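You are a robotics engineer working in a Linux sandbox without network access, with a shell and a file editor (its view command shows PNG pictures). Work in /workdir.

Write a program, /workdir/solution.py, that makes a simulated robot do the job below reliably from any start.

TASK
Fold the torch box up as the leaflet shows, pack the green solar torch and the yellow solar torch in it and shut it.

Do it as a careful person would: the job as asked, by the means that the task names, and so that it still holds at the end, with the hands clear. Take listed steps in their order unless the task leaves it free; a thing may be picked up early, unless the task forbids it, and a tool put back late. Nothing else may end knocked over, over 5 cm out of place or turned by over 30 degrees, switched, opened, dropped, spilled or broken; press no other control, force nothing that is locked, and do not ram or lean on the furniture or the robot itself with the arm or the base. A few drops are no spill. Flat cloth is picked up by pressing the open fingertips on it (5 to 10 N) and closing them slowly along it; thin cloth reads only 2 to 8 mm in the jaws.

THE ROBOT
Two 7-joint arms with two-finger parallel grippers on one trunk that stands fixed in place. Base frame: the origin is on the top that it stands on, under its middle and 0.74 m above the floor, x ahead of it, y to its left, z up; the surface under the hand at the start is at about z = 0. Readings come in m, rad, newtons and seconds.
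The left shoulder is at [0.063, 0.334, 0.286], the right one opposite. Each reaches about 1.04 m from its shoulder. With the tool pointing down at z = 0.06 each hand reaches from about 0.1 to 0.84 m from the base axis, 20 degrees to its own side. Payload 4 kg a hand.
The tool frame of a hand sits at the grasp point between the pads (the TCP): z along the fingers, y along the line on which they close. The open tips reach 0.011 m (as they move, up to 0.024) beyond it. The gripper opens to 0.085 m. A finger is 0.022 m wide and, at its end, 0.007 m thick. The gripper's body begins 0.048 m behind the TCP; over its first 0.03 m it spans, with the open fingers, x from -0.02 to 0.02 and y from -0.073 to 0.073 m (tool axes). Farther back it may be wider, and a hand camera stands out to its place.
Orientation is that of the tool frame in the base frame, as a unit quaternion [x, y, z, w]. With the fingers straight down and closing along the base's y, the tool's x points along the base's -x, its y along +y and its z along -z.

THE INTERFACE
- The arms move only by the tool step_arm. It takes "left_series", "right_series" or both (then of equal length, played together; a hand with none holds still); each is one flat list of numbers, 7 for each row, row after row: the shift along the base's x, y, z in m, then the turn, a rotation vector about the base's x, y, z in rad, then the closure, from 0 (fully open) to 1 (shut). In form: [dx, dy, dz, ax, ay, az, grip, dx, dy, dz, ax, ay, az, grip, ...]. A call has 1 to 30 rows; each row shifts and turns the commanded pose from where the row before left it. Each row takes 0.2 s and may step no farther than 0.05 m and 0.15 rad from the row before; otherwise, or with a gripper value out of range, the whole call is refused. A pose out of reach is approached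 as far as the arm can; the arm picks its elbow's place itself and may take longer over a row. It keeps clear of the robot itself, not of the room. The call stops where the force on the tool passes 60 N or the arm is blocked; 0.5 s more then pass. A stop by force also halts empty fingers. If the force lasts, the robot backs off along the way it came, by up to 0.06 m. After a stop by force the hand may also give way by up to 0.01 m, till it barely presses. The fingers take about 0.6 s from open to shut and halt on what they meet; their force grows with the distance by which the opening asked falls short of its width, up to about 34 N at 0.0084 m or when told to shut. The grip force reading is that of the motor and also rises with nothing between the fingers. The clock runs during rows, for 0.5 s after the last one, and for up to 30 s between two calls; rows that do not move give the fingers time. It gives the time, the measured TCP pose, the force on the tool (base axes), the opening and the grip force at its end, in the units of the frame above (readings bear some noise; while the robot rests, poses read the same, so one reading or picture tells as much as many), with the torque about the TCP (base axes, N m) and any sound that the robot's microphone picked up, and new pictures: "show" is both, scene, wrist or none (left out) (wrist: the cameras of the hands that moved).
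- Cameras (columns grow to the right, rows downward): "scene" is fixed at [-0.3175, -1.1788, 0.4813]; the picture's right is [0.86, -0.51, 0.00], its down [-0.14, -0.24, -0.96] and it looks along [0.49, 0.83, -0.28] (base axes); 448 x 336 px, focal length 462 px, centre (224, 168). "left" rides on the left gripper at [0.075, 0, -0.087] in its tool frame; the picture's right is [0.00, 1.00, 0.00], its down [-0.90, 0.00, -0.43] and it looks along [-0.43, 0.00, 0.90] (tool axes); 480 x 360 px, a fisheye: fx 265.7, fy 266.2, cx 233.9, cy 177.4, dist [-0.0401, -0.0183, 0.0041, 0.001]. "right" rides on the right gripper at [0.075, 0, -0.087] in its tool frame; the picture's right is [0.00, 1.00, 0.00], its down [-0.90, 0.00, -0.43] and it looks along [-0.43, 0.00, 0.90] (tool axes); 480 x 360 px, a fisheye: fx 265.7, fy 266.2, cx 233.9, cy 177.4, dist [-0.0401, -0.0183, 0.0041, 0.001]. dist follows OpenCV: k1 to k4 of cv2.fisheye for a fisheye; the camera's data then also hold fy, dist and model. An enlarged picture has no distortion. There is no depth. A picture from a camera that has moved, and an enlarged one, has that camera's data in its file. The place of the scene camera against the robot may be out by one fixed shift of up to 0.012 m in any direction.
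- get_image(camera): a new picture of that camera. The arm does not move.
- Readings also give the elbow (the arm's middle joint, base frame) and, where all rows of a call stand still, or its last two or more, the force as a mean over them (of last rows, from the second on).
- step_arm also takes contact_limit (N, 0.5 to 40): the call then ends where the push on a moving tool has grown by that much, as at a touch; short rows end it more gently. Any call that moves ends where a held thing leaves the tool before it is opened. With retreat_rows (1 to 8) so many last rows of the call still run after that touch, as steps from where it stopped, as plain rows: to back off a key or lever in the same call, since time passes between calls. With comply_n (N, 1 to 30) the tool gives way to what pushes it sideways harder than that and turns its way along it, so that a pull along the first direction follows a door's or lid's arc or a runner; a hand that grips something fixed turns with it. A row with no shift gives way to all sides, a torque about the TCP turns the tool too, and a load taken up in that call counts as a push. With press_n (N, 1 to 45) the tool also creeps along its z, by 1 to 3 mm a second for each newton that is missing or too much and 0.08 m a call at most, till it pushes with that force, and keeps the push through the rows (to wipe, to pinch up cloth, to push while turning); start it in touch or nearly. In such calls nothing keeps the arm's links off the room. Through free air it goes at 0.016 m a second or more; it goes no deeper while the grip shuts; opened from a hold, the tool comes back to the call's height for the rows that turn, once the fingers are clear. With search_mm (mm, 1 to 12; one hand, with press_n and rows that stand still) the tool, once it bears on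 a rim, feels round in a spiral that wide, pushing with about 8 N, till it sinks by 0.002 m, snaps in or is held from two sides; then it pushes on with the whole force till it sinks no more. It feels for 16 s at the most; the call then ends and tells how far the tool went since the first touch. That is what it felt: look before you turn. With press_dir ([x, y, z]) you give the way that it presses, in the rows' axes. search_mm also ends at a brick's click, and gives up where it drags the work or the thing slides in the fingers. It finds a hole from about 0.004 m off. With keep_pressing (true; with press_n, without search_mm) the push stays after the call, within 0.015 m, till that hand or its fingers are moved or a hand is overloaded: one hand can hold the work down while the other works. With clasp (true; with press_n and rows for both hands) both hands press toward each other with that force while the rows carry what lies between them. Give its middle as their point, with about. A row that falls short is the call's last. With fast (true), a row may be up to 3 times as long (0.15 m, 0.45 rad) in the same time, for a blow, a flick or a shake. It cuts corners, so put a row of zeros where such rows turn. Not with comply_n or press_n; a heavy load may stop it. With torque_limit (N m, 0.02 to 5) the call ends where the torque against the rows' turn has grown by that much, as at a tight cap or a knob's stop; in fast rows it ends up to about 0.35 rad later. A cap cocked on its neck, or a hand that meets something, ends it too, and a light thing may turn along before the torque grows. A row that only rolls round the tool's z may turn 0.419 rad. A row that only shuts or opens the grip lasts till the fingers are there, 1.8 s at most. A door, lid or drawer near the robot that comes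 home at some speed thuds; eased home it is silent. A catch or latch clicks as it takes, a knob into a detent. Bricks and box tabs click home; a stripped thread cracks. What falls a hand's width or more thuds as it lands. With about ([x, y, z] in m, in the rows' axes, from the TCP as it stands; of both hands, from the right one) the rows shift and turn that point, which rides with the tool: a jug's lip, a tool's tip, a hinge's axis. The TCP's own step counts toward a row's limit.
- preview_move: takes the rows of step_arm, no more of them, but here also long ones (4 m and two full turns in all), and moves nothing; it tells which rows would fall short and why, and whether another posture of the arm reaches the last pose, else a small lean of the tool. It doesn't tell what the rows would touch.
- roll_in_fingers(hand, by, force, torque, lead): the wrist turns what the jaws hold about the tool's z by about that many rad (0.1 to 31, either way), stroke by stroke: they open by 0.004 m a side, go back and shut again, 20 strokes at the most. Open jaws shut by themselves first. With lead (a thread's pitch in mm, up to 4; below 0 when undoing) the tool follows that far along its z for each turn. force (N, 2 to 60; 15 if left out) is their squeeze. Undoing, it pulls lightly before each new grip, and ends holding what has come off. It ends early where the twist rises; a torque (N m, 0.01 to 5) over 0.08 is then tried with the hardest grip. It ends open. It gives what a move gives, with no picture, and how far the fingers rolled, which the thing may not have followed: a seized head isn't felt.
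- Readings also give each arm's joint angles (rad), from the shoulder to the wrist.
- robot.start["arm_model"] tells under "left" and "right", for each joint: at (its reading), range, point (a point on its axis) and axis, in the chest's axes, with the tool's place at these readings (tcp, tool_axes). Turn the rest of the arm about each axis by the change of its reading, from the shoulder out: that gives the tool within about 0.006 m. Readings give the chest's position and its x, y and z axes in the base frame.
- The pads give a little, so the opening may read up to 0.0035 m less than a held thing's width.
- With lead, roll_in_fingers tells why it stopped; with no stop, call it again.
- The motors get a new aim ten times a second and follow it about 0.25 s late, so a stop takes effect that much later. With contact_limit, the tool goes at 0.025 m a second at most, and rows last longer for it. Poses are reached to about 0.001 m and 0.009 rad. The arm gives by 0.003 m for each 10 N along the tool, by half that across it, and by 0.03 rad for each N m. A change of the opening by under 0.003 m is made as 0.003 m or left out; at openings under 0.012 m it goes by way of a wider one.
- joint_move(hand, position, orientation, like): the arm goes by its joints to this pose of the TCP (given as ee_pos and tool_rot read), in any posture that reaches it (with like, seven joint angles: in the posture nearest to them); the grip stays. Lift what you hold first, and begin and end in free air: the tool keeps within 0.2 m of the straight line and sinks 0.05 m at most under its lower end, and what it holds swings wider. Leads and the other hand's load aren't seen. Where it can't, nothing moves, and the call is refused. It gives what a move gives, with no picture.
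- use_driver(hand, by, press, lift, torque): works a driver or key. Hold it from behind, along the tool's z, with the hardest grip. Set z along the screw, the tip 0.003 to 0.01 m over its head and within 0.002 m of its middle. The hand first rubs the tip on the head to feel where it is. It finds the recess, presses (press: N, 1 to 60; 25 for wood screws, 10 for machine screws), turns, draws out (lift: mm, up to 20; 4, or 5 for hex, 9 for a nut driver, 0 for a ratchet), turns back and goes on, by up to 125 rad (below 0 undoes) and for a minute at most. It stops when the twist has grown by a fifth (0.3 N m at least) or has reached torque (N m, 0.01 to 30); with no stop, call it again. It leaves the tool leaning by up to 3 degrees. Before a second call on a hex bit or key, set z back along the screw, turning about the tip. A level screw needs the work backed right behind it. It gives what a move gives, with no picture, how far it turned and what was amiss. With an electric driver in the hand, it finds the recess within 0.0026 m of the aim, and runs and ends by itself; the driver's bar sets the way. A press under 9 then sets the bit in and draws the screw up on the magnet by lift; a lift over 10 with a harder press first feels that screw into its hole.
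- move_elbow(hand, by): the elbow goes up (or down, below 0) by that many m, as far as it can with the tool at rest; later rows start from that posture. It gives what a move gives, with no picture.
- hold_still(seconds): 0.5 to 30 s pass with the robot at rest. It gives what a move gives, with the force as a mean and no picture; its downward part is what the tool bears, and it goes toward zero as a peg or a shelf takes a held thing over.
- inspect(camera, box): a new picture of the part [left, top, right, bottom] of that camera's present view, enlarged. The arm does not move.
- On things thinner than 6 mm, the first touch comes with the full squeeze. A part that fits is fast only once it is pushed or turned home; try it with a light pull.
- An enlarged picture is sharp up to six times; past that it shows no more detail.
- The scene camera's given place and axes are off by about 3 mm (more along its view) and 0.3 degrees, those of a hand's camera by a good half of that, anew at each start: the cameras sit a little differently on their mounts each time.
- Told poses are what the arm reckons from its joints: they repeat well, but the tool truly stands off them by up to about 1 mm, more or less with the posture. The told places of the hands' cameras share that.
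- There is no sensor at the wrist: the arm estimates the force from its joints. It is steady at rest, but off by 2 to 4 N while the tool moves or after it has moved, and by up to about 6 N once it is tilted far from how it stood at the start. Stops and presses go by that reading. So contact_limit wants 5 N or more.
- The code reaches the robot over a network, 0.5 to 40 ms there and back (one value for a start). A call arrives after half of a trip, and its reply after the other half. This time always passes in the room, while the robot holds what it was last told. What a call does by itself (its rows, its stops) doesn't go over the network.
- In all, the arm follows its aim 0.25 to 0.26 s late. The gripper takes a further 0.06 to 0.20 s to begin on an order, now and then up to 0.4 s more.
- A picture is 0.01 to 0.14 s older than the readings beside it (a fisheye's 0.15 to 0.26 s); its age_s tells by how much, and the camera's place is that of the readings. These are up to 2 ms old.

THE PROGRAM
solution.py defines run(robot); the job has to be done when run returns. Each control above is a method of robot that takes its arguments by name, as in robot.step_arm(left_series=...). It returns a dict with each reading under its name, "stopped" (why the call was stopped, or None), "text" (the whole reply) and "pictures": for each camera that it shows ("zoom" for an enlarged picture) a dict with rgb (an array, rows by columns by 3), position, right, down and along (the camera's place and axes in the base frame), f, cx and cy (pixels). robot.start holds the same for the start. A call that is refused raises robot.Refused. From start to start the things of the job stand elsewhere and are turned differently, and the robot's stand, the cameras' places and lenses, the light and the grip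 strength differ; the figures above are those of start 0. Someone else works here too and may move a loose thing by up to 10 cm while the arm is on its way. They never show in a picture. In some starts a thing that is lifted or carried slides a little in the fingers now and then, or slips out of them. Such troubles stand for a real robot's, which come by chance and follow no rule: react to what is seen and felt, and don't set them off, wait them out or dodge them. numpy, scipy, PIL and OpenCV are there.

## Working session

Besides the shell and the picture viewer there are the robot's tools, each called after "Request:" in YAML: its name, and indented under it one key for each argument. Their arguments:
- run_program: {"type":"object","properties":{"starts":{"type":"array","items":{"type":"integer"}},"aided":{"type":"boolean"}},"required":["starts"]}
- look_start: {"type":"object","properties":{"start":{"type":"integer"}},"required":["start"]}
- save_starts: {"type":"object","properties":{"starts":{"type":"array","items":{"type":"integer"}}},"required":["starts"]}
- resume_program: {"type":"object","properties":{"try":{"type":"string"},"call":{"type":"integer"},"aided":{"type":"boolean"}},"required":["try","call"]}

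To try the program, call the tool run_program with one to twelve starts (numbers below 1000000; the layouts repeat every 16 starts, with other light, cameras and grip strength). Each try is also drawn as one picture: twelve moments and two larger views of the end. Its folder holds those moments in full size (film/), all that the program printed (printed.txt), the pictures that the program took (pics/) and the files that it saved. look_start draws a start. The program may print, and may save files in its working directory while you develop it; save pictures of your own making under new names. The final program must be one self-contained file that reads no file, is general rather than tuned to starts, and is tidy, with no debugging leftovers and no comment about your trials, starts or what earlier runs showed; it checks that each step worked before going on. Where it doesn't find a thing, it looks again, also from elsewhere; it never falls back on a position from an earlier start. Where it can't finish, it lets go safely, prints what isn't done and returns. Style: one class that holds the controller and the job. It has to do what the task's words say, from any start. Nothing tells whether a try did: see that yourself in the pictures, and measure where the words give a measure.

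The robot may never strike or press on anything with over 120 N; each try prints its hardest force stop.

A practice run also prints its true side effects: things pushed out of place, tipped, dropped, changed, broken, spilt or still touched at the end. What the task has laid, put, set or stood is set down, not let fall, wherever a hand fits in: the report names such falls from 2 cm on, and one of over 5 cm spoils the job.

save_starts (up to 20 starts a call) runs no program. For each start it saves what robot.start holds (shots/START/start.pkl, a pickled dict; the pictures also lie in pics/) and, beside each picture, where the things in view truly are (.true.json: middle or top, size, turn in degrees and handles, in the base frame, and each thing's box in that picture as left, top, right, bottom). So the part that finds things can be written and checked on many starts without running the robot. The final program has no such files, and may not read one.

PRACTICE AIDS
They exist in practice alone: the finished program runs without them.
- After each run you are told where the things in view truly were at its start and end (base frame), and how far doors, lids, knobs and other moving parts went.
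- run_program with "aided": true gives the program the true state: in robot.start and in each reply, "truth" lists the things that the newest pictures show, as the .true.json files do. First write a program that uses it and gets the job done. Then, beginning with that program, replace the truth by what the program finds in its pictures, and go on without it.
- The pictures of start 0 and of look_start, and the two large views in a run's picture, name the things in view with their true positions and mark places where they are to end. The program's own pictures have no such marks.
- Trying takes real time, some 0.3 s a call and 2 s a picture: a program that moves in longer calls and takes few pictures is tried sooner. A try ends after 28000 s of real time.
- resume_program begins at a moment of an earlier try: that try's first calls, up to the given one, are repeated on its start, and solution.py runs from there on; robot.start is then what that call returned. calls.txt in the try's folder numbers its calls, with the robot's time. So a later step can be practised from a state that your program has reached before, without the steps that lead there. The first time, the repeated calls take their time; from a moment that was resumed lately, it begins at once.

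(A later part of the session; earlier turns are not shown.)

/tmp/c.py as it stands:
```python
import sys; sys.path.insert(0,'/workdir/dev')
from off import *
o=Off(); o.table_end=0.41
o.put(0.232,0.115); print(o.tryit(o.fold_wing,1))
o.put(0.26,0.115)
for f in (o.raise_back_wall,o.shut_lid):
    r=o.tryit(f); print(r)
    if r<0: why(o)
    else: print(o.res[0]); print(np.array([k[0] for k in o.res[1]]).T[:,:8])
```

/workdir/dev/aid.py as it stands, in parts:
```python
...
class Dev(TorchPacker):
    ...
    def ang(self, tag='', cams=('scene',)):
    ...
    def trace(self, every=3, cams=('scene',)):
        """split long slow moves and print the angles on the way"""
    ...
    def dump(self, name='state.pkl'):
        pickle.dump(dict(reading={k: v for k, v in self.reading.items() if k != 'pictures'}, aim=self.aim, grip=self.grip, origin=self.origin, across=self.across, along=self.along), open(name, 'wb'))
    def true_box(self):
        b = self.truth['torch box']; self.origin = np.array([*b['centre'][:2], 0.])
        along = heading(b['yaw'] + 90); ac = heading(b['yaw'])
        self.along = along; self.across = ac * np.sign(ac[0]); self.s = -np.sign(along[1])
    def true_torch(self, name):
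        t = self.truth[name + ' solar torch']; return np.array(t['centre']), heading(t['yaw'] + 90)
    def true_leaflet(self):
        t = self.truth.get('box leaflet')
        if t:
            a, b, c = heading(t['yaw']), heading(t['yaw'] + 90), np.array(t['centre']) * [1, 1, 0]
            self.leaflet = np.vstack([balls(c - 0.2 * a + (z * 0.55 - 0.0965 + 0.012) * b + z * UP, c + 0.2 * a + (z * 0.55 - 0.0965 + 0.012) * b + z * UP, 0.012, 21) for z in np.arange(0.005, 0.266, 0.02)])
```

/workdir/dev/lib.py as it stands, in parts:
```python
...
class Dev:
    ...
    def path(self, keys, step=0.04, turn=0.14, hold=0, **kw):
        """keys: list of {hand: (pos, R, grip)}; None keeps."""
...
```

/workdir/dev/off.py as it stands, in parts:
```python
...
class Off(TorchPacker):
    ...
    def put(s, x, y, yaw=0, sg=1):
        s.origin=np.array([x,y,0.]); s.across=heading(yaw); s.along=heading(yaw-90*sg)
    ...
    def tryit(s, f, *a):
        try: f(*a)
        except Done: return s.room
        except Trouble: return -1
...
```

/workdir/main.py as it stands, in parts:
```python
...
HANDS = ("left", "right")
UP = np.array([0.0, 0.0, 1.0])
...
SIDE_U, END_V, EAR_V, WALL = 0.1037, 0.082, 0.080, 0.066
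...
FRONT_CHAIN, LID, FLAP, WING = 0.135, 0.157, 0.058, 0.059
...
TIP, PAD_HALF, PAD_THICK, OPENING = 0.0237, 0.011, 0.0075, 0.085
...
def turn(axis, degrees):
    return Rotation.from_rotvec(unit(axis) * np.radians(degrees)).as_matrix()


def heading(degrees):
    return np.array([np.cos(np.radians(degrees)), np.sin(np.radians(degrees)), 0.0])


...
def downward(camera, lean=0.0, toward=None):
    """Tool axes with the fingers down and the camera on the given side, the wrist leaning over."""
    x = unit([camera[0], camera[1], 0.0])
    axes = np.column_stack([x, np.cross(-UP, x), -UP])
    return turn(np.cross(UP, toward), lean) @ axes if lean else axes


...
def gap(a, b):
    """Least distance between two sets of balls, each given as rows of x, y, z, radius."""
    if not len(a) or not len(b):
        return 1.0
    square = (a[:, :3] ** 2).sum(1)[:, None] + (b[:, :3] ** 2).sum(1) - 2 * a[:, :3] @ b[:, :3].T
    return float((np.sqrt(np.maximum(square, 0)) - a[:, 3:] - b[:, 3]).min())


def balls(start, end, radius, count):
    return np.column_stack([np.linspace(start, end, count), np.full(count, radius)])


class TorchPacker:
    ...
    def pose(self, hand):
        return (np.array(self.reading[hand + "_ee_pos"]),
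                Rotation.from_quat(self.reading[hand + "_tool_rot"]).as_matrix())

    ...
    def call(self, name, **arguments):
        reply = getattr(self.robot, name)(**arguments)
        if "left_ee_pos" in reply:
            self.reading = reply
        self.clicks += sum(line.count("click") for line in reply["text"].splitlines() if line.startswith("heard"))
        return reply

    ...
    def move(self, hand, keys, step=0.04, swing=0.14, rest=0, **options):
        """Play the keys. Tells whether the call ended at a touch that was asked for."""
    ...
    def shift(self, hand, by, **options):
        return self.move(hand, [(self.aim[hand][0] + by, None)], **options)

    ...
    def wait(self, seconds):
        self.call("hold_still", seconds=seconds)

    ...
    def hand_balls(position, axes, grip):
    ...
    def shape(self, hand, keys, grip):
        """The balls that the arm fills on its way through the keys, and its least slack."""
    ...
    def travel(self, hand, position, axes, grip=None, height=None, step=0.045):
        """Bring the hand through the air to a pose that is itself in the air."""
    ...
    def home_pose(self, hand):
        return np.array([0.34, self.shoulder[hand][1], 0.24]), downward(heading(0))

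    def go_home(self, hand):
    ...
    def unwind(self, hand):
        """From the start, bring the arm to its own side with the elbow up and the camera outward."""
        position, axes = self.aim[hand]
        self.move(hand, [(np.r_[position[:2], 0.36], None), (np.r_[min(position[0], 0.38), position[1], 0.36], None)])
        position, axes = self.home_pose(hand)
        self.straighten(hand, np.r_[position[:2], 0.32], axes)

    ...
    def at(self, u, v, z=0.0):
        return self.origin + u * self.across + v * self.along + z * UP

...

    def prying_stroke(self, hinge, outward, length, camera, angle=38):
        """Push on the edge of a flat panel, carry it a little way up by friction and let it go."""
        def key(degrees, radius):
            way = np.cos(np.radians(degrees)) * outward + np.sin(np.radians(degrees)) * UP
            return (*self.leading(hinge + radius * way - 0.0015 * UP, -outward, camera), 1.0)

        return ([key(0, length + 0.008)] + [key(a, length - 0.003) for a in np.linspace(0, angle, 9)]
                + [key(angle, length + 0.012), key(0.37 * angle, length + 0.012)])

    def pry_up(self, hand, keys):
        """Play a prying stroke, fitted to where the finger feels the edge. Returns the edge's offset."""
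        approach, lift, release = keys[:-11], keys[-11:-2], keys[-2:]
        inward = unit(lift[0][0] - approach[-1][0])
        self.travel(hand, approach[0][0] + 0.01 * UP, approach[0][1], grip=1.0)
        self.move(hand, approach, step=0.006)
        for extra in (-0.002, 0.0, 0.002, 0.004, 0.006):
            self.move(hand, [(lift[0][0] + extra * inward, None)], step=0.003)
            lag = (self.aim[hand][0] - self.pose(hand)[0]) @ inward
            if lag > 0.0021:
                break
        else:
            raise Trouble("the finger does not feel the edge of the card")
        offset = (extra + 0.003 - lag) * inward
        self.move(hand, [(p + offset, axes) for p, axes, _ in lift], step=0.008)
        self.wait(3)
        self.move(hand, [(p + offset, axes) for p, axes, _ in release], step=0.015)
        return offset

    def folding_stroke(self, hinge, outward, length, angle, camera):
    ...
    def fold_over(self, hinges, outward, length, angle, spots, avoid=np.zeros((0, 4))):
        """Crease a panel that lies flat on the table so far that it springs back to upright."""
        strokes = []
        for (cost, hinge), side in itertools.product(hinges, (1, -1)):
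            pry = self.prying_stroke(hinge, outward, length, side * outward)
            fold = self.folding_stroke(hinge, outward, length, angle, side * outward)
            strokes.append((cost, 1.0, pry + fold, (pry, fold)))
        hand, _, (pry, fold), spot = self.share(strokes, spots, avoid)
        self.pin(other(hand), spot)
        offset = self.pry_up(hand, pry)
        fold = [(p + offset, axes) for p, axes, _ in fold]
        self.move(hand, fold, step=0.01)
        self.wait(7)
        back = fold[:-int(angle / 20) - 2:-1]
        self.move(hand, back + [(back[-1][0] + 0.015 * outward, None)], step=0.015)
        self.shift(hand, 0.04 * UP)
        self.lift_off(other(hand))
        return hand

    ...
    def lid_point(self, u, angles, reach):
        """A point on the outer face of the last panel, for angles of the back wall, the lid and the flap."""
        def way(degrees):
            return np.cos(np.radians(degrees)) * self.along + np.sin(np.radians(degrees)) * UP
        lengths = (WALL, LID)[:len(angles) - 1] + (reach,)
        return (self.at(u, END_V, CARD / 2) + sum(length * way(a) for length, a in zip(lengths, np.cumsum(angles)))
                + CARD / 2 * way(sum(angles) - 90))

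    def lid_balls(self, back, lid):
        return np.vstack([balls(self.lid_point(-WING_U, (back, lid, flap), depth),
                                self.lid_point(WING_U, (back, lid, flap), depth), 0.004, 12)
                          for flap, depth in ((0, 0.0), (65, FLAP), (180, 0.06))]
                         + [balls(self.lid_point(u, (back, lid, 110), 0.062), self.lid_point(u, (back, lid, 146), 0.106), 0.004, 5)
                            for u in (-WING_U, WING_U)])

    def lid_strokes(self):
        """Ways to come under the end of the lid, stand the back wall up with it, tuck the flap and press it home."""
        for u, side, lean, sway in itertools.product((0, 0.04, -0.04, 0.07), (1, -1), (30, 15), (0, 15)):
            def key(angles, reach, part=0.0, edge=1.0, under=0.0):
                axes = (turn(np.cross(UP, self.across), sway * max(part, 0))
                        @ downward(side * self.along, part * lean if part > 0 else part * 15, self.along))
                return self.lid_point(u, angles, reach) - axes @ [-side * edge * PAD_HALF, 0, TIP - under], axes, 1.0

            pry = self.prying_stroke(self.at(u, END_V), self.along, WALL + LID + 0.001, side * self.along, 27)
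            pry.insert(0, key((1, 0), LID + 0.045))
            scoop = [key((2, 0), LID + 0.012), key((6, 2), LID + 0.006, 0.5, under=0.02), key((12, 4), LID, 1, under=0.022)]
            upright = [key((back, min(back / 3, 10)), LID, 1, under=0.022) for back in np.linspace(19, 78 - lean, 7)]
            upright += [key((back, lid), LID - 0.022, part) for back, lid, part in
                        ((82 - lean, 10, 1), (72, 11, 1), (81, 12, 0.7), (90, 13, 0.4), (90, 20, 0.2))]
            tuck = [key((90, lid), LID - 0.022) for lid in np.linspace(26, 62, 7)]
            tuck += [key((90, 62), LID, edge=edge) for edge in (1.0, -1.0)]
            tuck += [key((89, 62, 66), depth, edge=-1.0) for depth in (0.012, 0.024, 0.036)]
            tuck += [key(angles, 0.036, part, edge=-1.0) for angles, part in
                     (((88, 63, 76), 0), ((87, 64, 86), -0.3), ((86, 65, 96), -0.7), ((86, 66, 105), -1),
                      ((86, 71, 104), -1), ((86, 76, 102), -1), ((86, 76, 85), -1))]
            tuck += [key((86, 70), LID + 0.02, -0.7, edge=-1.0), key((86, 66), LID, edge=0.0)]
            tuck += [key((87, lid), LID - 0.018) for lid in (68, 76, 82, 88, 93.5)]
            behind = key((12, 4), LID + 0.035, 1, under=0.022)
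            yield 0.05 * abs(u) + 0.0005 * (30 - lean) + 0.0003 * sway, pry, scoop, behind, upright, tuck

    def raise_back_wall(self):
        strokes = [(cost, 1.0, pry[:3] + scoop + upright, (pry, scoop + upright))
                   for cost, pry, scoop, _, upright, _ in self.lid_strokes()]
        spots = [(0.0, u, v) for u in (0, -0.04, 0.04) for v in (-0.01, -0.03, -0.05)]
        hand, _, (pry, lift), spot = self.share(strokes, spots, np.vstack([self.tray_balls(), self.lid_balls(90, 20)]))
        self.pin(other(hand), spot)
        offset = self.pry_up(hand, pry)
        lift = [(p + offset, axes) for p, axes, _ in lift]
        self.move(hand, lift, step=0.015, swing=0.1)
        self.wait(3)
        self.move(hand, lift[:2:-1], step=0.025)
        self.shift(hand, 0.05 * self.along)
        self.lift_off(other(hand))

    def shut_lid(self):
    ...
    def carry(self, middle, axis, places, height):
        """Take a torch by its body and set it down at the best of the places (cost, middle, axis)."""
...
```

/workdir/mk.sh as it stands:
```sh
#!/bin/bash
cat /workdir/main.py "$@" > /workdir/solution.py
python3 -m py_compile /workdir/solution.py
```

```bash
cd /workdir && python3 - <<'EOF'
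s=open('main.py').read()
a=s.index("            pry = self.prying_stroke(self.at(u, END_V)"); b=s.index("            upright += [key((back, lid), LID - 0.022, part)")
s=s[:a]+'''            pry = [key((1, 0), LID + 0.045)]
            pry += self.prying_stroke(self.at(u, END_V), self.along, WALL + LID + 0.001, side * self.along, 36, 0.007)[:-2]
            pry += [key((24, 0), LID + 0.045), key((3, 0), LID + 0.045)]
            scoop = [key((0, 5.5), LID + 0.01, under=0.014)]
            scoop += [key(angles, LID - 0.001, part, under=under) for angles, part, under in
                      (((0, 5.5), 0, 0.014), ((1, 10), 0, 0.014), ((3, 14), 0.2, 0.014), ((6, 18), 0.5, 0.015), ((11, 20), 1, 0.018))]
            upright = [key((back, 20), LID, 1, under=0.022) for back in np.linspace(17, 66 - lean, 5)]
'''+s[b:]
s=s.replace("((82 - lean, 10, 1), (72, 11, 1), (81, 12, 0.7), (90, 13, 0.4), (90, 20, 0.2))]","((72 - lean, 20, 1), (64, 20, 1), (73, 20, 0.7), (82, 20, 0.4), (90, 22, 0.2), (90, 28, 0))]")
s=s.replace("np.linspace(26, 62, 7)","np.linspace(34, 62, 6)")
s=s.replace("behind = key((12, 4), LID + 0.035, 1, under=0.022)","behind = key((11, 12), LID + 0.035, 1, under=0.022)")
s=s.replace("self.lid_balls(90, 20)","self.lid_balls(90, 28)").replace("self.move(hand, lift[:2:-1], step=0.025)","self.move(hand, lift[:5:-1], step=0.025)")
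s=s.replace("camera, angle=38):","camera, angle=38, shrink=0.0):").replace("[key(a, length - 0.003) for a in np.linspace(0, angle, 9)]","[key(part * angle, length - 0.003 - part ** 2 * shrink) for part in np.linspace(0, 1, 9)]")
open('main.py','w').write(s)
EOF
cat > dev/t5.py <<'EOF'
def run(robot):
    j = Dev(robot, 279); j.true_box(); j.table_end = 0.41
    try:
        j.ang('home')
        mv = j.move; j.trace(2)
        j.raise_back_wall(); j.cruise = 0.27; j.ang('back'); j.true_box(); j.move = mv
        for h in HANDS: j.go_home(h)
        j.ang('home')
        if j.truth['back wall']['now'] < 20: return
        for name, v, d in (('green', -0.019, 1), ('yellow', 0.044, -1)):
            m, a = j.true_torch(name)
            j.carry(m, a, [(0, j.at(0, v, 0.002), d * j.across)], 0.27); j.ang(name); print(j.true_torch(name)); j.true_box()
        for h in HANDS: j.go_home(h)
        j.ang('home')
        j.trace(2)
        j.shut_lid(); j.ang('shut')
        j.wait(15); j.ang('after')
        for h in HANDS: j.go_home(h)
        j.ang('home')
    except Trouble as e:
        print('TROUBLE', e); j.ang('trouble'); j.dump()
EOF
./mk.sh dev/aid.py dev/t5.py; python3 /tmp/c.py
```

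```text
0.035823944691302734
0.026865507139636105
right
[[ 0.33   0.33   0.33   0.33   0.33   0.33   0.33   0.33 ]
 [-0.246 -0.21  -0.199 -0.21  -0.199 -0.197 -0.194 -0.188]
 [ 0.028  0.022  0.022  0.026  0.025  0.041  0.058  0.076]]
0.034328258988482685
right
[[ 0.33   0.33   0.33   0.33   0.33   0.33   0.33   0.33 ]
 [-0.219 -0.166 -0.156 -0.145 -0.133 -0.119 -0.102 -0.032]
 [ 0.084  0.11   0.125  0.14   0.153  0.165  0.179  0.21 ]]
```

Request:
resume_program:
  try: "runs/039_start12"
  call: 279
  aided: true

```text
start 12: the program ran to its end; ended at 741 s after 89 calls; force stops 1, the hardest at 66 N; side effects: twin box lid is still touched; twin box does not stay where it was left; twin yellow does not stay where it was left; picture: runs/040_start12/film.png
truly, at the start (base frame, m): torch box middle [0.244, -0.089, 0.001], turned 166.0 degrees; green solar torch middle [0.254, -0.553, 0.024], turned 120.0 degrees; torch box inside top [0.244, -0.091, 0.002], turned 166.0 degrees; yellow solar torch middle [0.245, 0.199, 0.024], turned 86.0 degrees; torch box left front ear middle [0.403, -0.016, 0.001], turned to -0.0 degrees (shut 90.0, open 0.0); torch box left side middle [0.377, -0.122, 0.001], turned to -0.0 degrees (shut 90.0, open 0.0); torch box front wall middle [0.272, 0.023, 0.001], turned to -0.0 degrees (shut 90.0, open 0.0); torch box wall top middle [0.28, 0.057, 0.001], turned to -0.0 degrees (shut 90.0, open 0.0); solar lid middle [0.167, -0.95, 0.005], turned 90.0 degrees; torch box inner wall middle [0.288, 0.091, 0.001], turned to -0.0 degrees (shut 90.0, open 0.0); torch box left back ear middle [0.351, -0.228, 0.001], turned to 0.0 degrees (shut 90.0, open 0.0); torch box back wall middle [0.217, -0.201,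 0.001], turned to -0.0 degrees (shut 90.0, open 0.0); mirror cone middle [0.037, -0.95, 0.009], turned 90.0 degrees; torch box right front ear middle [0.138, 0.049, 0.001], turned to -0.0 degrees (shut 90.0, open 0.0); torch box right side middle [0.112, -0.057, 0.001], turned to -0.0 degrees (shut 90.0, open 0.0); torch box left lid wing middle [0.312, -0.344, 0.001], turned to 0.0 degrees (shut 90.0, open 0.0)
truly, at the end (base frame, m): torch box middle [0.265, 0.126, 0.015], turned -178.0 degrees; torch box inside top [0.265, 0.125, 0.016], turned -178.0 degrees; torch box lid flap middle [0.263, 0.175, 0.206], turned to 57.0 degrees (shut 90.0, open 0.0); torch box lid middle [0.266, 0.094, 0.153], turned to 46.2 degrees (shut 90.0, open 0.0); torch box left lid wing middle [0.365, 0.12, 0.139], turned to 89.3 degrees (shut 90.0, open 0.0); torch box right lid wing middle [0.166, 0.112, 0.139], turned to 91.3 degrees (shut 90.0, open 0.0); torch box left back ear middle [0.342, 0.061, 0.061], turned to 99.4 degrees (shut 90.0, open 0.0); torch box back wall middle [0.268, 0.043, 0.062], turned to 76.3 degrees (shut 90.0, open 0.0); torch box left side middle [0.368, 0.136, 0.048], turned to 89.4 degrees (shut 90.0, open 0.0); torch box wall top middle [0.261, 0.216, 0.066], turned to 92.3 degrees (shut 90.0, open 0.0); torch box right back ear middle [0.193, 0.055, 0.061], turned to 99.4 degrees (shut 90.0, open 0.0); torch box front wall middle [0.261, 0.213, 0.034], turned to 89.6 degrees (shut 90.0, open 0.0); torch box right side middle [0.161, 0.128, 0.048], turned to 89.4 degrees (shut 90.0, open 0.0)
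truly, parts that move: torch box left front ear turns from 90 (shut) to 0 (open) degrees: -0 at the start, -0 to -0 on the way, -0 at the end; torch box left side turns from 90 (shut) to 0 (open) degrees: -0 at the start, -0 to 90 on the way, 89.4 at the end; torch box front wall turns from 90 (shut) to 0 (open) degrees: -0 at the start, -0 to 89.6 on the way, 89.6 at the end; torch box wall top turns from 90 (shut) to 0 (open) degrees: -0 at the start, -0 to 92.3 on the way, 92.3 at the end; torch box inner wall turns from 90 (shut) to 0 (open) degrees: -0 at the start, -0 to 88 on the way, 88 at the end; torch box left back ear turns from 90 (shut) to 0 (open) degrees: 0 at the start, 0 to 118 on the way, 99.4 at the end; torch box back wall turns from 90 (shut) to 0 (open) degrees: -0 at the start, -0.3 to 76.3 on the way, 76.3 at the end; torch box right front ear turns from 90 (shut) to 0 (open) degrees: -0 at the start, -0 to -0 on the way, -0 at the end
#280 home: fw=90 iw=87 lbe=87 llw=91 ls=90 lf=57 rbe=84 rlw=93 rs=90 wt=92 box=(0.261, 0.116, 180.0, 0) | t=588 room 0.000 elb 0.00 F 0
#288     2 F=[ 2. -7. -2.] w=0.0: lid=6 lf=90 
#290     4 F=[ 0. -6. -0.] w=0.0: bw=3 lid=14 lf=79 
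#292     6 F=[ 1. -4. -2.] w=0.0: bw=4 lid=25 lf=66 
#294     8 F=[-0. -2. -2.] w=0.0: bw=10 lid=31 lf=59 
#296     10 F=[ 0. -1. -2.] w=0.0: bw=12 lid=35 
#300     2 F=[-1. -6. -0.] w=0.0: bw=0 lid=7 lf=91 
#302     4 F=[ 0.  0. -1.] w=0.0: bw=1 lid=18 lf=72 
#304     6 F=[ 0. -1. -2.] w=0.0: bw=6 lid=26 lf=58 
#306     8 F=[-0. -3. -2.] w=0.0: bw=13 lid=32 lf=57 
#308     10 F=[ 1. -3. -3.] w=0.0: bw=18 lid=37 box=(0.261, 0.116, -180.0, 0) 
#310     12 F=[-0. -2. -2.] w=0.0: bw=26 lid=42 rbe=85 
#312     14 F=[-0. -1. -0.] w=0.0: bw=52 lbe=88 lid=48 rbe=88 rs=89 
#314     16 F=[ -4. -16.  13.] w=0.0: bw=65 lbe=91 lid=51 rbe=92 box=(0.261, 0.116, -180.0, 2) 
#316     18 F=[ -5. -26.  29.] w=0.0: bw=66 lbe=96 lid=50 rbe=98 box=(0.262, 0.118, -179.0, 3) 
#321 back: bw=24 lbe=89 ls=89 lid=22 rbe=87 box=(0.264, 0.119, -178.0, 0) | t=643 room 0.027 elb 0.13 F 39
#326 home:  | t=659 room 0.027 elb 0.02 F 2
#337 green: box=(0.264, 0.121, -178.0, 0) | t=688 room 0.060 elb 0.13 F 3
(array([0.262, 0.139, 0.026]), array([0.9994, 0.0349, 0.    ]))
#349 yellow:  | t=719 room 0.130 elb 0.14 F 4
(array([0.265, 0.075, 0.026]), array([-0.9994, -0.0349,  0.    ]))
#351 home:  | t=723 room 0.130 elb 0.00 F 1
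#354     2 F=[ 0. -2. -2.] w=0.0:  
#356     4 F=[ 0. -1. -2.] w=0.0: bw=25 
#358     6 F=[-1.  1. -2.] w=0.0: bw=32 lid=25 
#360     8 F=[ 0. -2. -4.] w=0.0: bw=54 lid=34 rbe=88 
#362     10 F=[-1. -1.  0.] w=0.0: bw=66 lid=42 
#364     12 F=[-1. -9.  8.] w=0.0: bw=74 lbe=90 lid=47 rbe=90 box=(0.264, 0.121, -178.0, 1) 
#366     14 F=[ -4. -19.  36.] w=0.0: bw=75 lbe=95 llw=90 rbe=95 rlw=92 box=(0.264, 0.123, -178.0, 7) 
TROUBLE the right hand was stopped in row 4 (right hand): the force on the tool passed its limit at 66 N (the readings are from after the stop); the commanded pose is now the measured one
#368 trouble: bw=76 iw=88 lbe=99 llw=89 lid=46 rbe=99 rlw=91 box=(0.265, 0.126, -178.0, 10) | t=741 room 0.029 elb 0.02 F 41
```

```bash
cd /workdir && python3 - <<'EOF'
s=open('main.py').read()
a=s.index("    def lid_strokes("); b=s.index("    def raise_back_wall(")
s=s[:a]+'''    def lid_strokes(self):
        """Ways to come under the end of the lid, stand the back wall up with it, tuck the flap and press it home."""
        for u, side, sway in itertools.product((0, 0.04, -0.04, 0.07), (1, -1), (0, 15)):
            def key(angles, reach, lean=0.0, under=0.0, edge=1.0):
                axes = (turn(np.cross(UP, self.across), sway * max(lean, 0) / 30)
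                        @ downward(side * self.along, lean, self.along))
                return self.lid_point(u, angles, reach) - axes @ [-side * edge * PAD_HALF, 0, TIP - under], axes, 1.0

            pry = self.prying_stroke(self.at(u, END_V), self.along, WALL + LID + 0.001, side * self.along, 25)
            pry = [key((1, 0), LID + 0.045)] + pry[:-2] + [key((back, 0), LID + 0.045) for back in (16, 3)]
            scoop = [key((0, 5.5), LID + 0.01, 0, 0.014)]
            scoop += [key(angles, LID - 0.001, lean, under) for angles, lean, under in
                      (((0, 5.5), 0, 0.014), ((2, 9), 0, 0.014), ((5, 12), 8, 0.014), ((8, 14), 20, 0.016), ((13, 14), 30, 0.019))]
            upright = [key((back, 14), LID, 30, 0.022) for back in (19, 26, 33, 40, 46)]
            upright += [key(angles, reach, lean) for angles, reach, lean in
                        (((54, 14), 0.135, 30), ((62, 14), 0.13, 30), ((66, 15), 0.1, 30), ((70, 16), 0.07, 30),
                         ((80, 18), 0.07, 27), ((90, 20), 0.07, 18), ((90, 32), 0.07, 8))]
            tuck = [key((90, lid), reach) for lid, reach in ((42, 0.075), (52, 0.09), (60, 0.11), (62, 0.13), (62, LID))]
            tuck += [key((90, 62), LID, edge=-1.0)]
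            tuck += [key((89, 62, 66), depth, edge=-1.0) for depth in (0.012, 0.024, 0.036)]
            tuck += [key(angles, 0.036, lean, edge=-1.0) for angles, lean in
                     (((88, 63, 76), 0), ((87, 64, 86), -5), ((86, 65, 96), -10), ((86, 66, 105), -15),
                      ((86, 71, 104), -15), ((86, 76, 102), -15), ((86, 76, 85), -15))]
            tuck += [key((86, 70), LID + 0.02, -10, edge=-1.0), key((86, 66), LID, edge=0.0)]
            tuck += [key((87, lid), LID - 0.018) for lid in (68, 76, 82, 88, 93.5)]
            behind = key((11, 12), LID + 0.035, 30, 0.022)
            yield 0.05 * abs(u) + 0.0003 * sway, pry, scoop, behind, upright, tuck

'''+s[b:]
s=s.replace("self.lid_balls(90, 28)","self.lid_balls(90, 32)")
s=s.replace("camera, angle=38, shrink=0.0):","camera, angle=38):").replace("[key(part * angle, length - 0.003 - part ** 2 * shrink) for part in np.linspace(0, 1, 9)]","[key(a, length - 0.003) for a in np.linspace(0, angle, 9)]")
s=s.replace("""        self.wait(3)
        self.move(hand, lift[:5:-1], step=0.025)
        self.shift(hand, 0.05 * self.along)
""","""        self.wait(7)
        self.move(hand, lift[:5:-1], step=0.025)
        self.shift(hand, 0.05 * self.along)
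""")
open('main.py','w').write(s)
EOF
./mk.sh dev/aid.py dev/t5.py; python3 /tmp/c.py
```

```text
0.035823944691302734
0.023784449285394225
right
[[ 0.33   0.33   0.33   0.33   0.33   0.33   0.33   0.33 ]
 [-0.246 -0.21  -0.199 -0.21  -0.199 -0.197 -0.194 -0.19 ]
 [ 0.028  0.022  0.022  0.026  0.025  0.042  0.059  0.071]]
0.03837044651182214
right
[[ 0.33   0.33   0.33   0.33   0.33   0.33   0.33   0.33 ]
 [-0.219 -0.172 -0.158 -0.141 -0.121 -0.103 -0.079 -0.052]
 [ 0.084  0.103  0.126  0.147  0.166  0.18   0.194  0.2  ]]
```

Request:
resume_program:
  try: "runs/039_start12"
  call: 279
  aided: true

```text
start 12: the program ran to its end; ended at 754 s after 103 calls; force stops 0; side effects: twin box flap is still touched; picture: runs/041_start12/film.png
truly, at the start (base frame, m): torch box middle [0.244, -0.089, 0.001], turned 166.0 degrees; green solar torch middle [0.254, -0.553, 0.024], turned 120.0 degrees; torch box inside top [0.244, -0.091, 0.002], turned 166.0 degrees; yellow solar torch middle [0.245, 0.199, 0.024], turned 86.0 degrees; torch box left front ear middle [0.403, -0.016, 0.001], turned to -0.0 degrees (shut 90.0, open 0.0); torch box left side middle [0.377, -0.122, 0.001], turned to -0.0 degrees (shut 90.0, open 0.0); torch box front wall middle [0.272, 0.023, 0.001], turned to -0.0 degrees (shut 90.0, open 0.0); torch box wall top middle [0.28, 0.057, 0.001], turned to -0.0 degrees (shut 90.0, open 0.0); solar lid middle [0.167, -0.95, 0.005], turned 90.0 degrees; torch box inner wall middle [0.288, 0.091, 0.001], turned to -0.0 degrees (shut 90.0, open 0.0); torch box left back ear middle [0.351, -0.228, 0.001], turned to 0.0 degrees (shut 90.0, open 0.0); torch box back wall middle [0.217, -0.201, 0.001], turned to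 -0.0 degrees (shut 90.0, open 0.0); mirror cone middle [0.037, -0.95, 0.009], turned 90.0 degrees; torch box right front ear middle [0.138, 0.049, 0.001], turned to -0.0 degrees (shut 90.0, open 0.0); torch box right side middle [0.112, -0.057, 0.001], turned to -0.0 degrees (shut 90.0, open 0.0); torch box left lid wing middle [0.312, -0.344, 0.001], turned to 0.0 degrees (shut 90.0, open 0.0)
truly, at the end (base frame, m): torch box middle [0.262, 0.124, 0.001], turned -179.0 degrees; green solar torch middle [0.262, 0.145, 0.026], turned -89.0 degrees; torch box inside top [0.262, 0.123, 0.002], turned -179.0 degrees; torch box lid flap middle [0.26, 0.191, 0.14], turned to 66.0 degrees (shut 90.0, open 0.0); torch box left lid wing middle [0.361, 0.122, 0.092], turned to 91.3 degrees (shut 90.0, open 0.0); torch box wall top middle [0.26, 0.204, 0.067], turned to 92.1 degrees (shut 90.0, open 0.0); torch box lid middle [0.262, 0.102, 0.111], turned to 60.2 degrees (shut 90.0, open 0.0); torch box front wall middle [0.26, 0.206, 0.034], turned to 89.6 degrees (shut 90.0, open 0.0); torch box left side middle [0.365, 0.126, 0.034], turned to 89.9 degrees (shut 90.0, open 0.0); torch box left back ear middle [0.338, 0.046, 0.034], turned to 89.4 degrees (shut 90.0, open 0.0); torch box right lid wing middle [0.163, 0.118, 0.092], turned to 92.7 degrees (shut 90.0, open 0.0); torch box back wall middle [0.264, 0.039, 0.034], turned to 85.4 degrees (shut 90.0, open 0.0); torch box right side middle [0.158, 0.122, 0.034], turned to 89.4 degrees (shut 90.0, open 0.0); torch box right back ear middle [0.189, 0.043, 0.034], turned to 89.4 degrees (shut 90.0, open 0.0)
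truly, parts that move: torch box left front ear turns from 90 (shut) to 0 (open) degrees: -0 at the start, -0 to -0 on the way, -0 at the end; torch box left side turns from 90 (shut) to 0 (open) degrees: -0 at the start, -0 to 89.9 on the way, 89.9 at the end; torch box front wall turns from 90 (shut) to 0 (open) degrees: -0 at the start, -0 to 89.6 on the way, 89.6 at the end; torch box wall top turns from 90 (shut) to 0 (open) degrees: -0 at the start, -0 to 92.2 on the way, 92.1 at the end; torch box inner wall turns from 90 (shut) to 0 (open) degrees: -0 at the start, -0 to 87.3 on the way, 87.3 at the end; torch box left back ear turns from 90 (shut) to 0 (open) degrees: 0 at the start, 0 to 108.1 on the way, 89.4 at the end; torch box back wall turns from 90 (shut) to 0 (open) degrees: -0 at the start, -0.1 to 90.8 on the way, 85.4 at the end; torch box right front ear turns from 90 (shut) to 0 (open) degrees: -0 at the start, -0 to 89.6 on the way, 89.6 at the end
#280 home: fw=90 iw=87 lbe=87 llw=91 ls=90 lf=57 rbe=84 rfe=90 rlw=93 rs=90 wt=92 box=(0.261, 0.116, 180.0, 0) | t=588 room 0.000 elb 0.00 F 0
#289     2 F=[ 1. -7. -2.] w=0.0: lid=4 lf=92 
#291     4 F=[ 2. -6.  0.] w=0.0: bw=1 lid=12 lf=83 
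#293     6 F=[ 1. -5. -2.] w=0.0: bw=5 lid=14 lf=76 
#295     8 F=[ 0. -2. -2.] w=0.0: bw=10 lid=17 lf=69 
#297     10 F=[ 0. -3. -1.] w=0.0: bw=12 lid=18 lf=65 
#301     2 F=[ 0. -6. -0.] w=0.0: bw=0 lid=0 lf=95 
#303     4 F=[  0. -11.  -0.] w=0.0: lid=14 lf=74 box=(0.261, 0.117, -180.0, 0) 
#305     6 F=[ 1. -0. -2.] w=0.0: bw=10 lid=16 lf=58 box=(0.261, 0.119, -179.0, 0) 
#307     8 F=[-0. -1. -3.] w=0.0: bw=20 lid=20 lf=57 
#309     10 F=[-0. -3. -2.] w=0.0: bw=33 lid=22 rbe=86 rs=89 
#311     12 F=[ 0. -2. -2.] w=0.0: bw=48 lbe=88 lid=21 rbe=87 
#313     14 F=[ 0. -1. -0.] w=0.0: bw=63 lid=18 rbe=88 
#315     16 F=[-1. -2. -2.] w=0.0: bw=79 lbe=89 lid=17 rbe=89 
#317     18 F=[ -5. -32.  19.] w=0.0: bw=91 lbe=105 lid=12 lf=58 rbe=105 
#322 back: bw=34 lbe=89 lid=7 rbe=87 box=(0.262, 0.121, -179.0, 0) | t=646 room 0.024 elb 0.13 F 38
#326 home:  | t=658 room 0.024 elb 0.02 F 2
#337 green: box=(0.262, 0.124, -179.0, 0) | t=686 room 0.060 elb 0.16 F 4
(array([0.262, 0.144, 0.026]), array([0.9998, 0.0175, 0.    ]))
#351 yellow:  | t=719 room 0.130 elb 0.21 F 4
(array([0.264, 0.08 , 0.026]), array([-0.9998, -0.0175,  0.    ]))
#354 home:  | t=729 room 0.130 elb 0.04 F 1
#358     2 F=[-1. -1. -0.] w=0.0:  
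#360     4 F=[-0. -2. -3.] w=0.0: bw=38 
#362     6 F=[-2. -2. -3.] w=0.0: bw=51 lid=8 
#364     8 F=[-1. -1. -1.] w=0.0: bw=65 lid=10 rbe=88 
#366     10 F=[ 0. -2. -1.] w=0.0: bw=73 lid=11 rbe=89 
#368     12 F=[-2. -2. -2.] w=0.0: bw=90 lbe=90 lid=19 rbe=90 
#370     14 F=[-0. -2. -0.] w=0.0: lid=41 lf=57 
#372     16 F=[-1. -1. -2.] w=0.0: lid=60 
#374     18 F=[-1. -1. -1.] w=0.0: lid=61 
#376     20 F=[-1. -5.  2.] w=0.0:  
#378     22 F=[ -4. -21.   8.] w=0.0:  
#380     24 F=[ -3. -24.   8.] w=0.0: bw=86 lbe=89 lid=63 lf=69 
TROUBLE the right hand fell short of its aim
#382 trouble: bw=85 lid=60 lf=66 | t=754 room 0.036 elb 0.09 F 32
```

```bash
cd /workdir && ls runs/041_start12/pics | grep png | tr '\n' ' '; grep -n "get_image" runs/041_start12/calls.txt | awk -F: '$1>=280{printf "%s ", $1}'
```

```text
334_scene.png 335_scene.png 344_scene.png 346_scene.png 348_scene.png 350_scene.png 352_scene.png 356_scene.png 358_scene.png 360_scene.png 362_scene.png 364_scene.png 366_scene.png 368_scene.png 370_scene.png 372_scene.png 377_scene.png 381_scene.png 392_scene.png 406_scene.png 409_scene.png 413_scene.png 415_scene.png 417_scene.png 419_scene.png 421_scene.png 423_scene.png 425_scene.png 427_scene.png 429_scene.png 431_scene.png 433_scene.png 435_scene.png 437_scene.png 280 289 291 293 295 297 301 303 305 307 309 311 313 315 317 322 326 337 351 354 358 360 362 364 366 368 370 372 374 376 378 380 382 
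```

```bash
cd /workdir && python3 - <<'EOF'
import cv2, numpy as np
ims=[cv2.resize(cv2.imread(f'runs/041_start12/pics/{n}_scene.png')[40:240,220:420],(500,500),interpolation=cv2.INTER_CUBIC) for n in (370,372,435)]
cv2.imwrite('a.png',np.hstack(ims))
EOF
```

```text
(no output)
```

View /workdir/a.png

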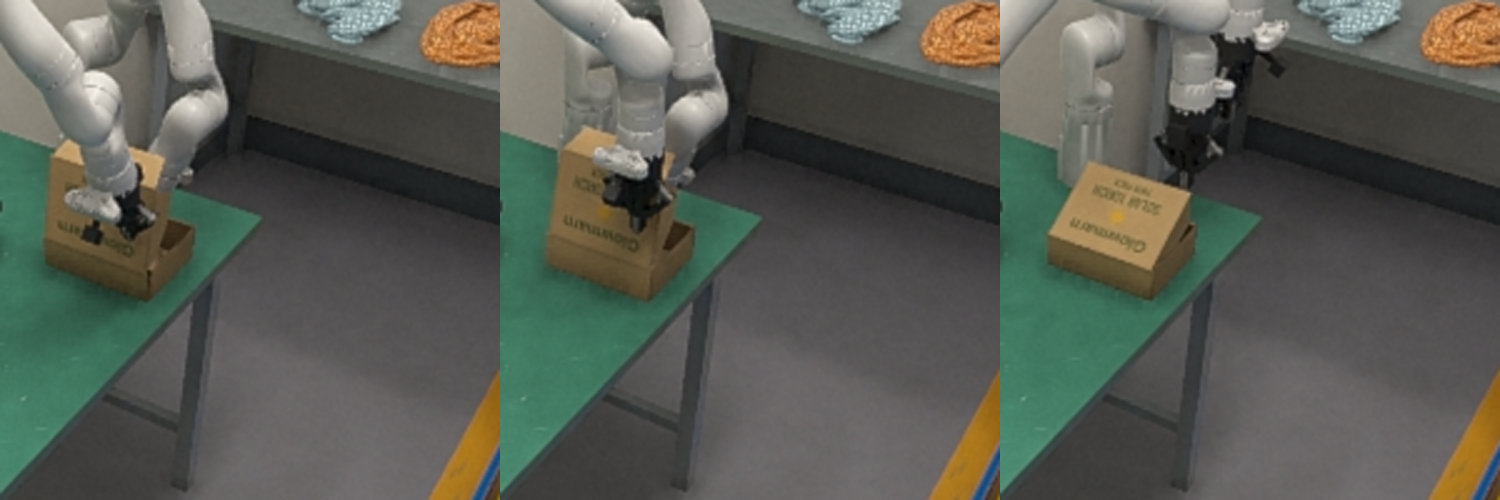

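```bash
cd /workdir && cat > dev/card.py <<'EOF'
import numpy as np
from scipy.spatial.transform import Rotation
def panels():
    """Name: parent, a point of the crease, the way the panel runs from it, and its outline (u, v in mm)."""
    def across(*half):
        return [*half, *((-u, v) for u, v in reversed(half))]
    table = {"floor": (None, (0, 0), (0, 1), across((103.7, -82), (103.7, 82))),
             "front wall": ("floor", (0, -82), (0, -1), across((103.5, -82), (103.5, -148))),
             "wall top": ("front wall", (0, -148), (0, -1), across((102, -148), (102, -153))),
             "inner wall": ("wall top", (0, -153), (0, -1), across((101, -153), (98, -217))),
             "back wall": ("floor", (0, 82), (0, 1), across((103.5, 82), (103.5, 148))),
             "lid": ("back wall", (0, 148), (0, 1), across((100, 148), (100, 305))),
             "flap": ("lid", (0, 305), (0, 1), across((95.5, 305), (84, 363)))}
    for name, s in (("far", 1), ("near", -1)):
        table[name + " side"] = ("floor", (103.7 * s, 0), (s, 0), [(u * s, v) for u, v in ((103.7, -80), (169.5, -80), (169.5, 80), (103.7, 80))])
        table[name + " wing"] = ("lid", (100 * s, 0), (s, 0), [(u * s, v) for u, v in ((100, 153), (112, 155.5), (123, 163), (136, 178), (148, 196), (159, 217), (159, 277), (100, 300))])
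        for end, e in (("front", -1), ("back", 1)):
            table[f"{name} {end} ear"] = (name + " side", (0, 80 * e), (0, e), [(u * s, v * e) for u, v in ((105, 80), (168.5, 80), (168.5, 120), (158.5, 139.5), (105, 139.5))])
    return table
PANELS = panels()
def outlines(folds):
    frames, out = {}, {}
    for name, (parent, crease, way, outline) in PANELS.items():
        R, t = frames.get(parent, (np.eye(3), np.array([0, 0, 0.001])))
        spin = Rotation.from_rotvec(np.radians(folds.get(name, 0)) * np.array([way[1], -way[0], 0])).as_matrix()
        c = np.r_[crease, 0] / 1000
        frames[name] = R @ spin, t + R @ (c - spin @ c)
        out[name] = np.c_[outline, np.zeros(len(outline))] / 1000 @ frames[name][0].T + frames[name][1]
    return out
EOF
cat > /tmp/c.py <<'EOF'
import sys; sys.path.insert(0,'/workdir/dev')
from off import *
from card import *
o=Off(); o.table_end=0.41
o.put(0.261,0.116); print(o.tryit(o.raise_back_wall)); p,R=o.res[3]; print(p,R.T)
hb=o.hand_balls(p,R,1.0); full=o.shape('left',[(p,R)],1.0)[0]
for lid in (12,22,32):
    O=outlines({'back wall':90,'lid':lid,'flap':57,'far wing':91,'near wing':93})
    for n in ('lid','flap','far wing','near wing'):
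        P=np.array([o.at(*q) for q in O[n]]); B=np.vstack([balls(a,b,0.001,12) for a,b in zip(P,np.roll(P,1,0))])
        d=[gap(h[None],B) for h in hb]; print(lid,n,'%.3f'%min(d),int(np.argmin(d)),'arm %.3f'%gap(full,B))
keys=o.res[1]; print(gap(o.shape('right',keys[-1:],1.0)[0],full))
EOF
python3 /tmp/c.py
```

```text
0.023784449285394225
[0.231 0.166 0.027] [[ 0.     1.    -0.   ]
 [ 0.906 -0.    -0.423]
 [-0.423  0.    -0.906]]
12 lid 0.086 2 arm 0.052
12 flap 0.069 2 arm 0.003
12 far wing 0.052 2 arm 0.026
12 near wing 0.061 10 arm 0.061
22 lid 0.061 2 arm 0.027
22 flap 0.043 2 arm -0.029
22 far wing 0.042 2 arm 0.020
22 near wing 0.051 10 arm 0.051
32 lid 0.036 2 arm 0.006
32 flap 0.020 2 arm -0.025
32 far wing 0.036 2 arm 0.019
32 near wing 0.041 10 arm 0.041
0.038197549721131804
```

```bash
cd /workdir && python3 - <<'EOF'
s=open('main.py').read()
s=s.replace("return np.array([0.34, self.shoulder[hand][1], 0.24]), downward(heading(0))","return np.array([0.31, 1.6 * self.shoulder[hand][1], 0.24]), downward(heading(0))")
open('main.py','w').write(s)
EOF
cat > dev/t5.py <<'EOF'
def run(robot):
    j = Dev(robot, 354); j.true_box(); j.table_end = 0.41; j.cruise = 0.27
    try:
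        j.ang('home')
        j.trace(2)
        j.shut_lid(); j.ang('shut')
        j.wait(15); j.ang('after')
        for h in HANDS: j.go_home(h)
        j.ang('home'); j.wait(30); j.ang('late')
    except Trouble as e:
        print('TROUBLE', e); j.ang('trouble'); j.dump()
EOF
./mk.sh dev/aid.py dev/t5.py
```

```text
(no output)
```

Request:
resume_program:
  try: "runs/041_start12"
  call: 354
  aided: true

```text
start 12: the program ran to its end; ended at 831 s after 52 calls; force stops 0; side effects: none; picture: runs/042_start12/film.png
truly, at the start (base frame, m): torch box middle [0.244, -0.089, 0.001], turned 166.0 degrees; green solar torch middle [0.254, -0.553, 0.024], turned 120.0 degrees; torch box inside top [0.244, -0.091, 0.002], turned 166.0 degrees; yellow solar torch middle [0.245, 0.199, 0.024], turned 86.0 degrees; torch box left front ear middle [0.403, -0.016, 0.001], turned to -0.0 degrees (shut 90.0, open 0.0); torch box left side middle [0.377, -0.122, 0.001], turned to -0.0 degrees (shut 90.0, open 0.0); torch box front wall middle [0.272, 0.023, 0.001], turned to -0.0 degrees (shut 90.0, open 0.0); torch box wall top middle [0.28, 0.057, 0.001], turned to -0.0 degrees (shut 90.0, open 0.0); solar lid middle [0.167, -0.95, 0.005], turned 90.0 degrees; torch box inner wall middle [0.288, 0.091, 0.001], turned to -0.0 degrees (shut 90.0, open 0.0); torch box left back ear middle [0.351, -0.228, 0.001], turned to 0.0 degrees (shut 90.0, open 0.0); torch box back wall middle [0.217, -0.201, 0.001], turned to -0.0 degrees (shut 90.0, open 0.0); mirror cone middle [0.037, -0.95, 0.009], turned 90.0 degrees; torch box right front ear middle [0.138, 0.049, 0.001], turned to -0.0 degrees (shut 90.0, open 0.0); torch box right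 side middle [0.112, -0.057, 0.001], turned to -0.0 degrees (shut 90.0, open 0.0); torch box left lid wing middle [0.312, -0.344, 0.001], turned to 0.0 degrees (shut 90.0, open 0.0)
truly, at the end (base frame, m): torch box middle [0.262, 0.124, 0.001], turned -179.0 degrees; torch box inside top [0.262, 0.123, 0.002], turned -179.0 degrees; torch box wall top middle [0.26, 0.204, 0.067], turned to 92.1 degrees (shut 90.0, open 0.0); torch box front wall middle [0.26, 0.206, 0.034], turned to 89.6 degrees (shut 90.0, open 0.0); torch box lid flap middle [0.26, 0.198, 0.037], turned to 87.7 degrees (shut 90.0, open 0.0); torch box lid middle [0.262, 0.118, 0.066], turned to 92.2 degrees (shut 90.0, open 0.0)
truly, parts that move: torch box left front ear turns from 90 (shut) to 0 (open) degrees: -0 at the start, -0 to -0 on the way, -0 at the end; torch box left side turns from 90 (shut) to 0 (open) degrees: -0 at the start, -0 to 89.9 on the way, 89.9 at the end; torch box front wall turns from 90 (shut) to 0 (open) degrees: -0 at the start, -0 to 89.6 on the way, 89.6 at the end; torch box wall top turns from 90 (shut) to 0 (open) degrees: -0 at the start, -0 to 92.2 on the way, 92.1 at the end; torch box inner wall turns from 90 (shut) to 0 (open) degrees: -0 at the start, -0 to 87.3 on the way, 87.3 at the end; torch box left back ear turns from 90 (shut) to 0 (open) degrees: 0 at the start, 0 to 108.1 on the way, 89.5 at the end; torch box back wall turns from 90 (shut) to 0 (open) degrees: -0 at the start, -0.1 to 90.8 on the way, 88.2 at the end; torch box right front ear turns from 90 (shut) to 0 (open) degrees: -0 at the start, -0 to 89.6 on the way, 89.6 at the end
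#355 home: fw=90 iw=87 lbe=89 llw=91 ls=90 lid=7 lf=58 rbe=87 rfe=90 rlw=93 rs=89 wt=92 box=(0.262, 0.124, -179.0, 0) | t=729 room 0.000 elb 0.00 F 0
#361     2 F=[-1. -0. -1.] w=0.0: bw=34 
#363     4 F=[-0. -1. -3.] w=0.0: bw=38 
#365     6 F=[-1. -1. -3.] w=0.0: bw=51 lid=8 
#367     8 F=[-0. -2. -2.] w=0.0: bw=65 lid=10 rbe=88 
#369     10 F=[-2. -0.  0.] w=0.0: bw=73 lid=11 rbe=89 
#371     12 F=[-1. -2. -0.] w=0.0: bw=90 lbe=90 lid=20 rbe=90 
#373     14 F=[-0. -2. -1.] w=0.0: lid=41 lf=57 
#375     16 F=[-1. -2. -1.] w=0.0: lid=60 
#377     18 F=[-1. -0. -1.] w=0.0: lid=62 
#379     20 F=[-2. -0. -1.] w=0.0:  
#381     22 F=[-1. -2. -1.] w=0.0: lid=63 lf=58 
#383     24 F=[ 1.  1. -0.] w=0.0: bw=86 lid=67 lf=80 
#385     26 F=[ 0.  3. -0.] w=0.0: lid=68 lf=103 
#387     28 F=[-2.  1.  1.] w=0.0: bw=87 lid=77 lf=102 rlw=92 
#389     30 F=[-1.  0. -2.] w=0.0: lid=76 lf=96 
#391     32 F=[-1.  2. -2.] w=0.0:  
#393     34 F=[-1. -0.  1.] w=0.0: bw=88 lid=82 lf=95 
#395     36 F=[1. 0. 0.] w=0.0: lid=92 lf=88 
#398 shut:  | t=776 room 0.036 elb 0.09 F 3
#400 after:  | t=791 room 0.036 elb 0.00 F 0
#404 home:  | t=801 room 0.036 elb 0.04 F 1
#406 late:  | t=831 room 0.036 elb 0.00 F 0
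```

```bash
cd /workdir && cp main.py dev/main_v1.py
cat > dev/survey.py <<'EOF'
def run(robot):
    j = Dev(robot); j.true_leaflet(); out = []
    j.home_pose = lambda h: (np.array([0.307, np.sign(j.shoulder[h][1]) * 0.625, 0.22]), downward(heading(np.sign(j.shoulder[h][1]) * 50)))
    def snap(h, tag):
        j.move(h, [(None, None)], rest=1)
        r = j.call('get_image', camera=h)
        out.append(dict(hand=h, tag=tag, pic=r['pictures'][h], reading={k: v for k, v in j.reading.items() if k not in ('pictures', 'text')}, grip=dict(j.grip)))
    try:
        for h in sorted(HANDS, key=lambda h: -j.pose(h)[0][1] * np.sign(j.shoulder[h][1])):
            j.unwind(h)
        for h in HANDS:
            s = np.sign(j.shoulder[h][1])
            j.travel(h, np.array([0.3, s * 0.55, 0.33]), downward(heading(0)), grip=1.0); snap(h, 'out')
            j.travel(h, np.array([0.3, s * 0.13, 0.33]), downward(heading(0))); snap(h, 'in')
            j.true_box(); c = j.at(0, 0.07, 0.28); c[0] = max(c[0], 0.2)
            for a in (90, 180, 270):
                ax = downward(turn(UP, a) @ j.across)
                if j.shape(h, [(c, ax)], 1.0)[1] > 0.015:
                    j.travel(h, c, ax); snap(h, 'r%d' % a)
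            j.go_home(h)
    except Trouble as e:
        print('TROUBLE', e)
    pickle.dump(dict(views=out, truth=j.truth), open('views.pkl', 'wb'))
    print([v['hand'][0] + v['tag'] for v in out], j.reading['time'])
EOF
./mk.sh dev/aid.py dev/survey.py
```

```text
(no output)
```

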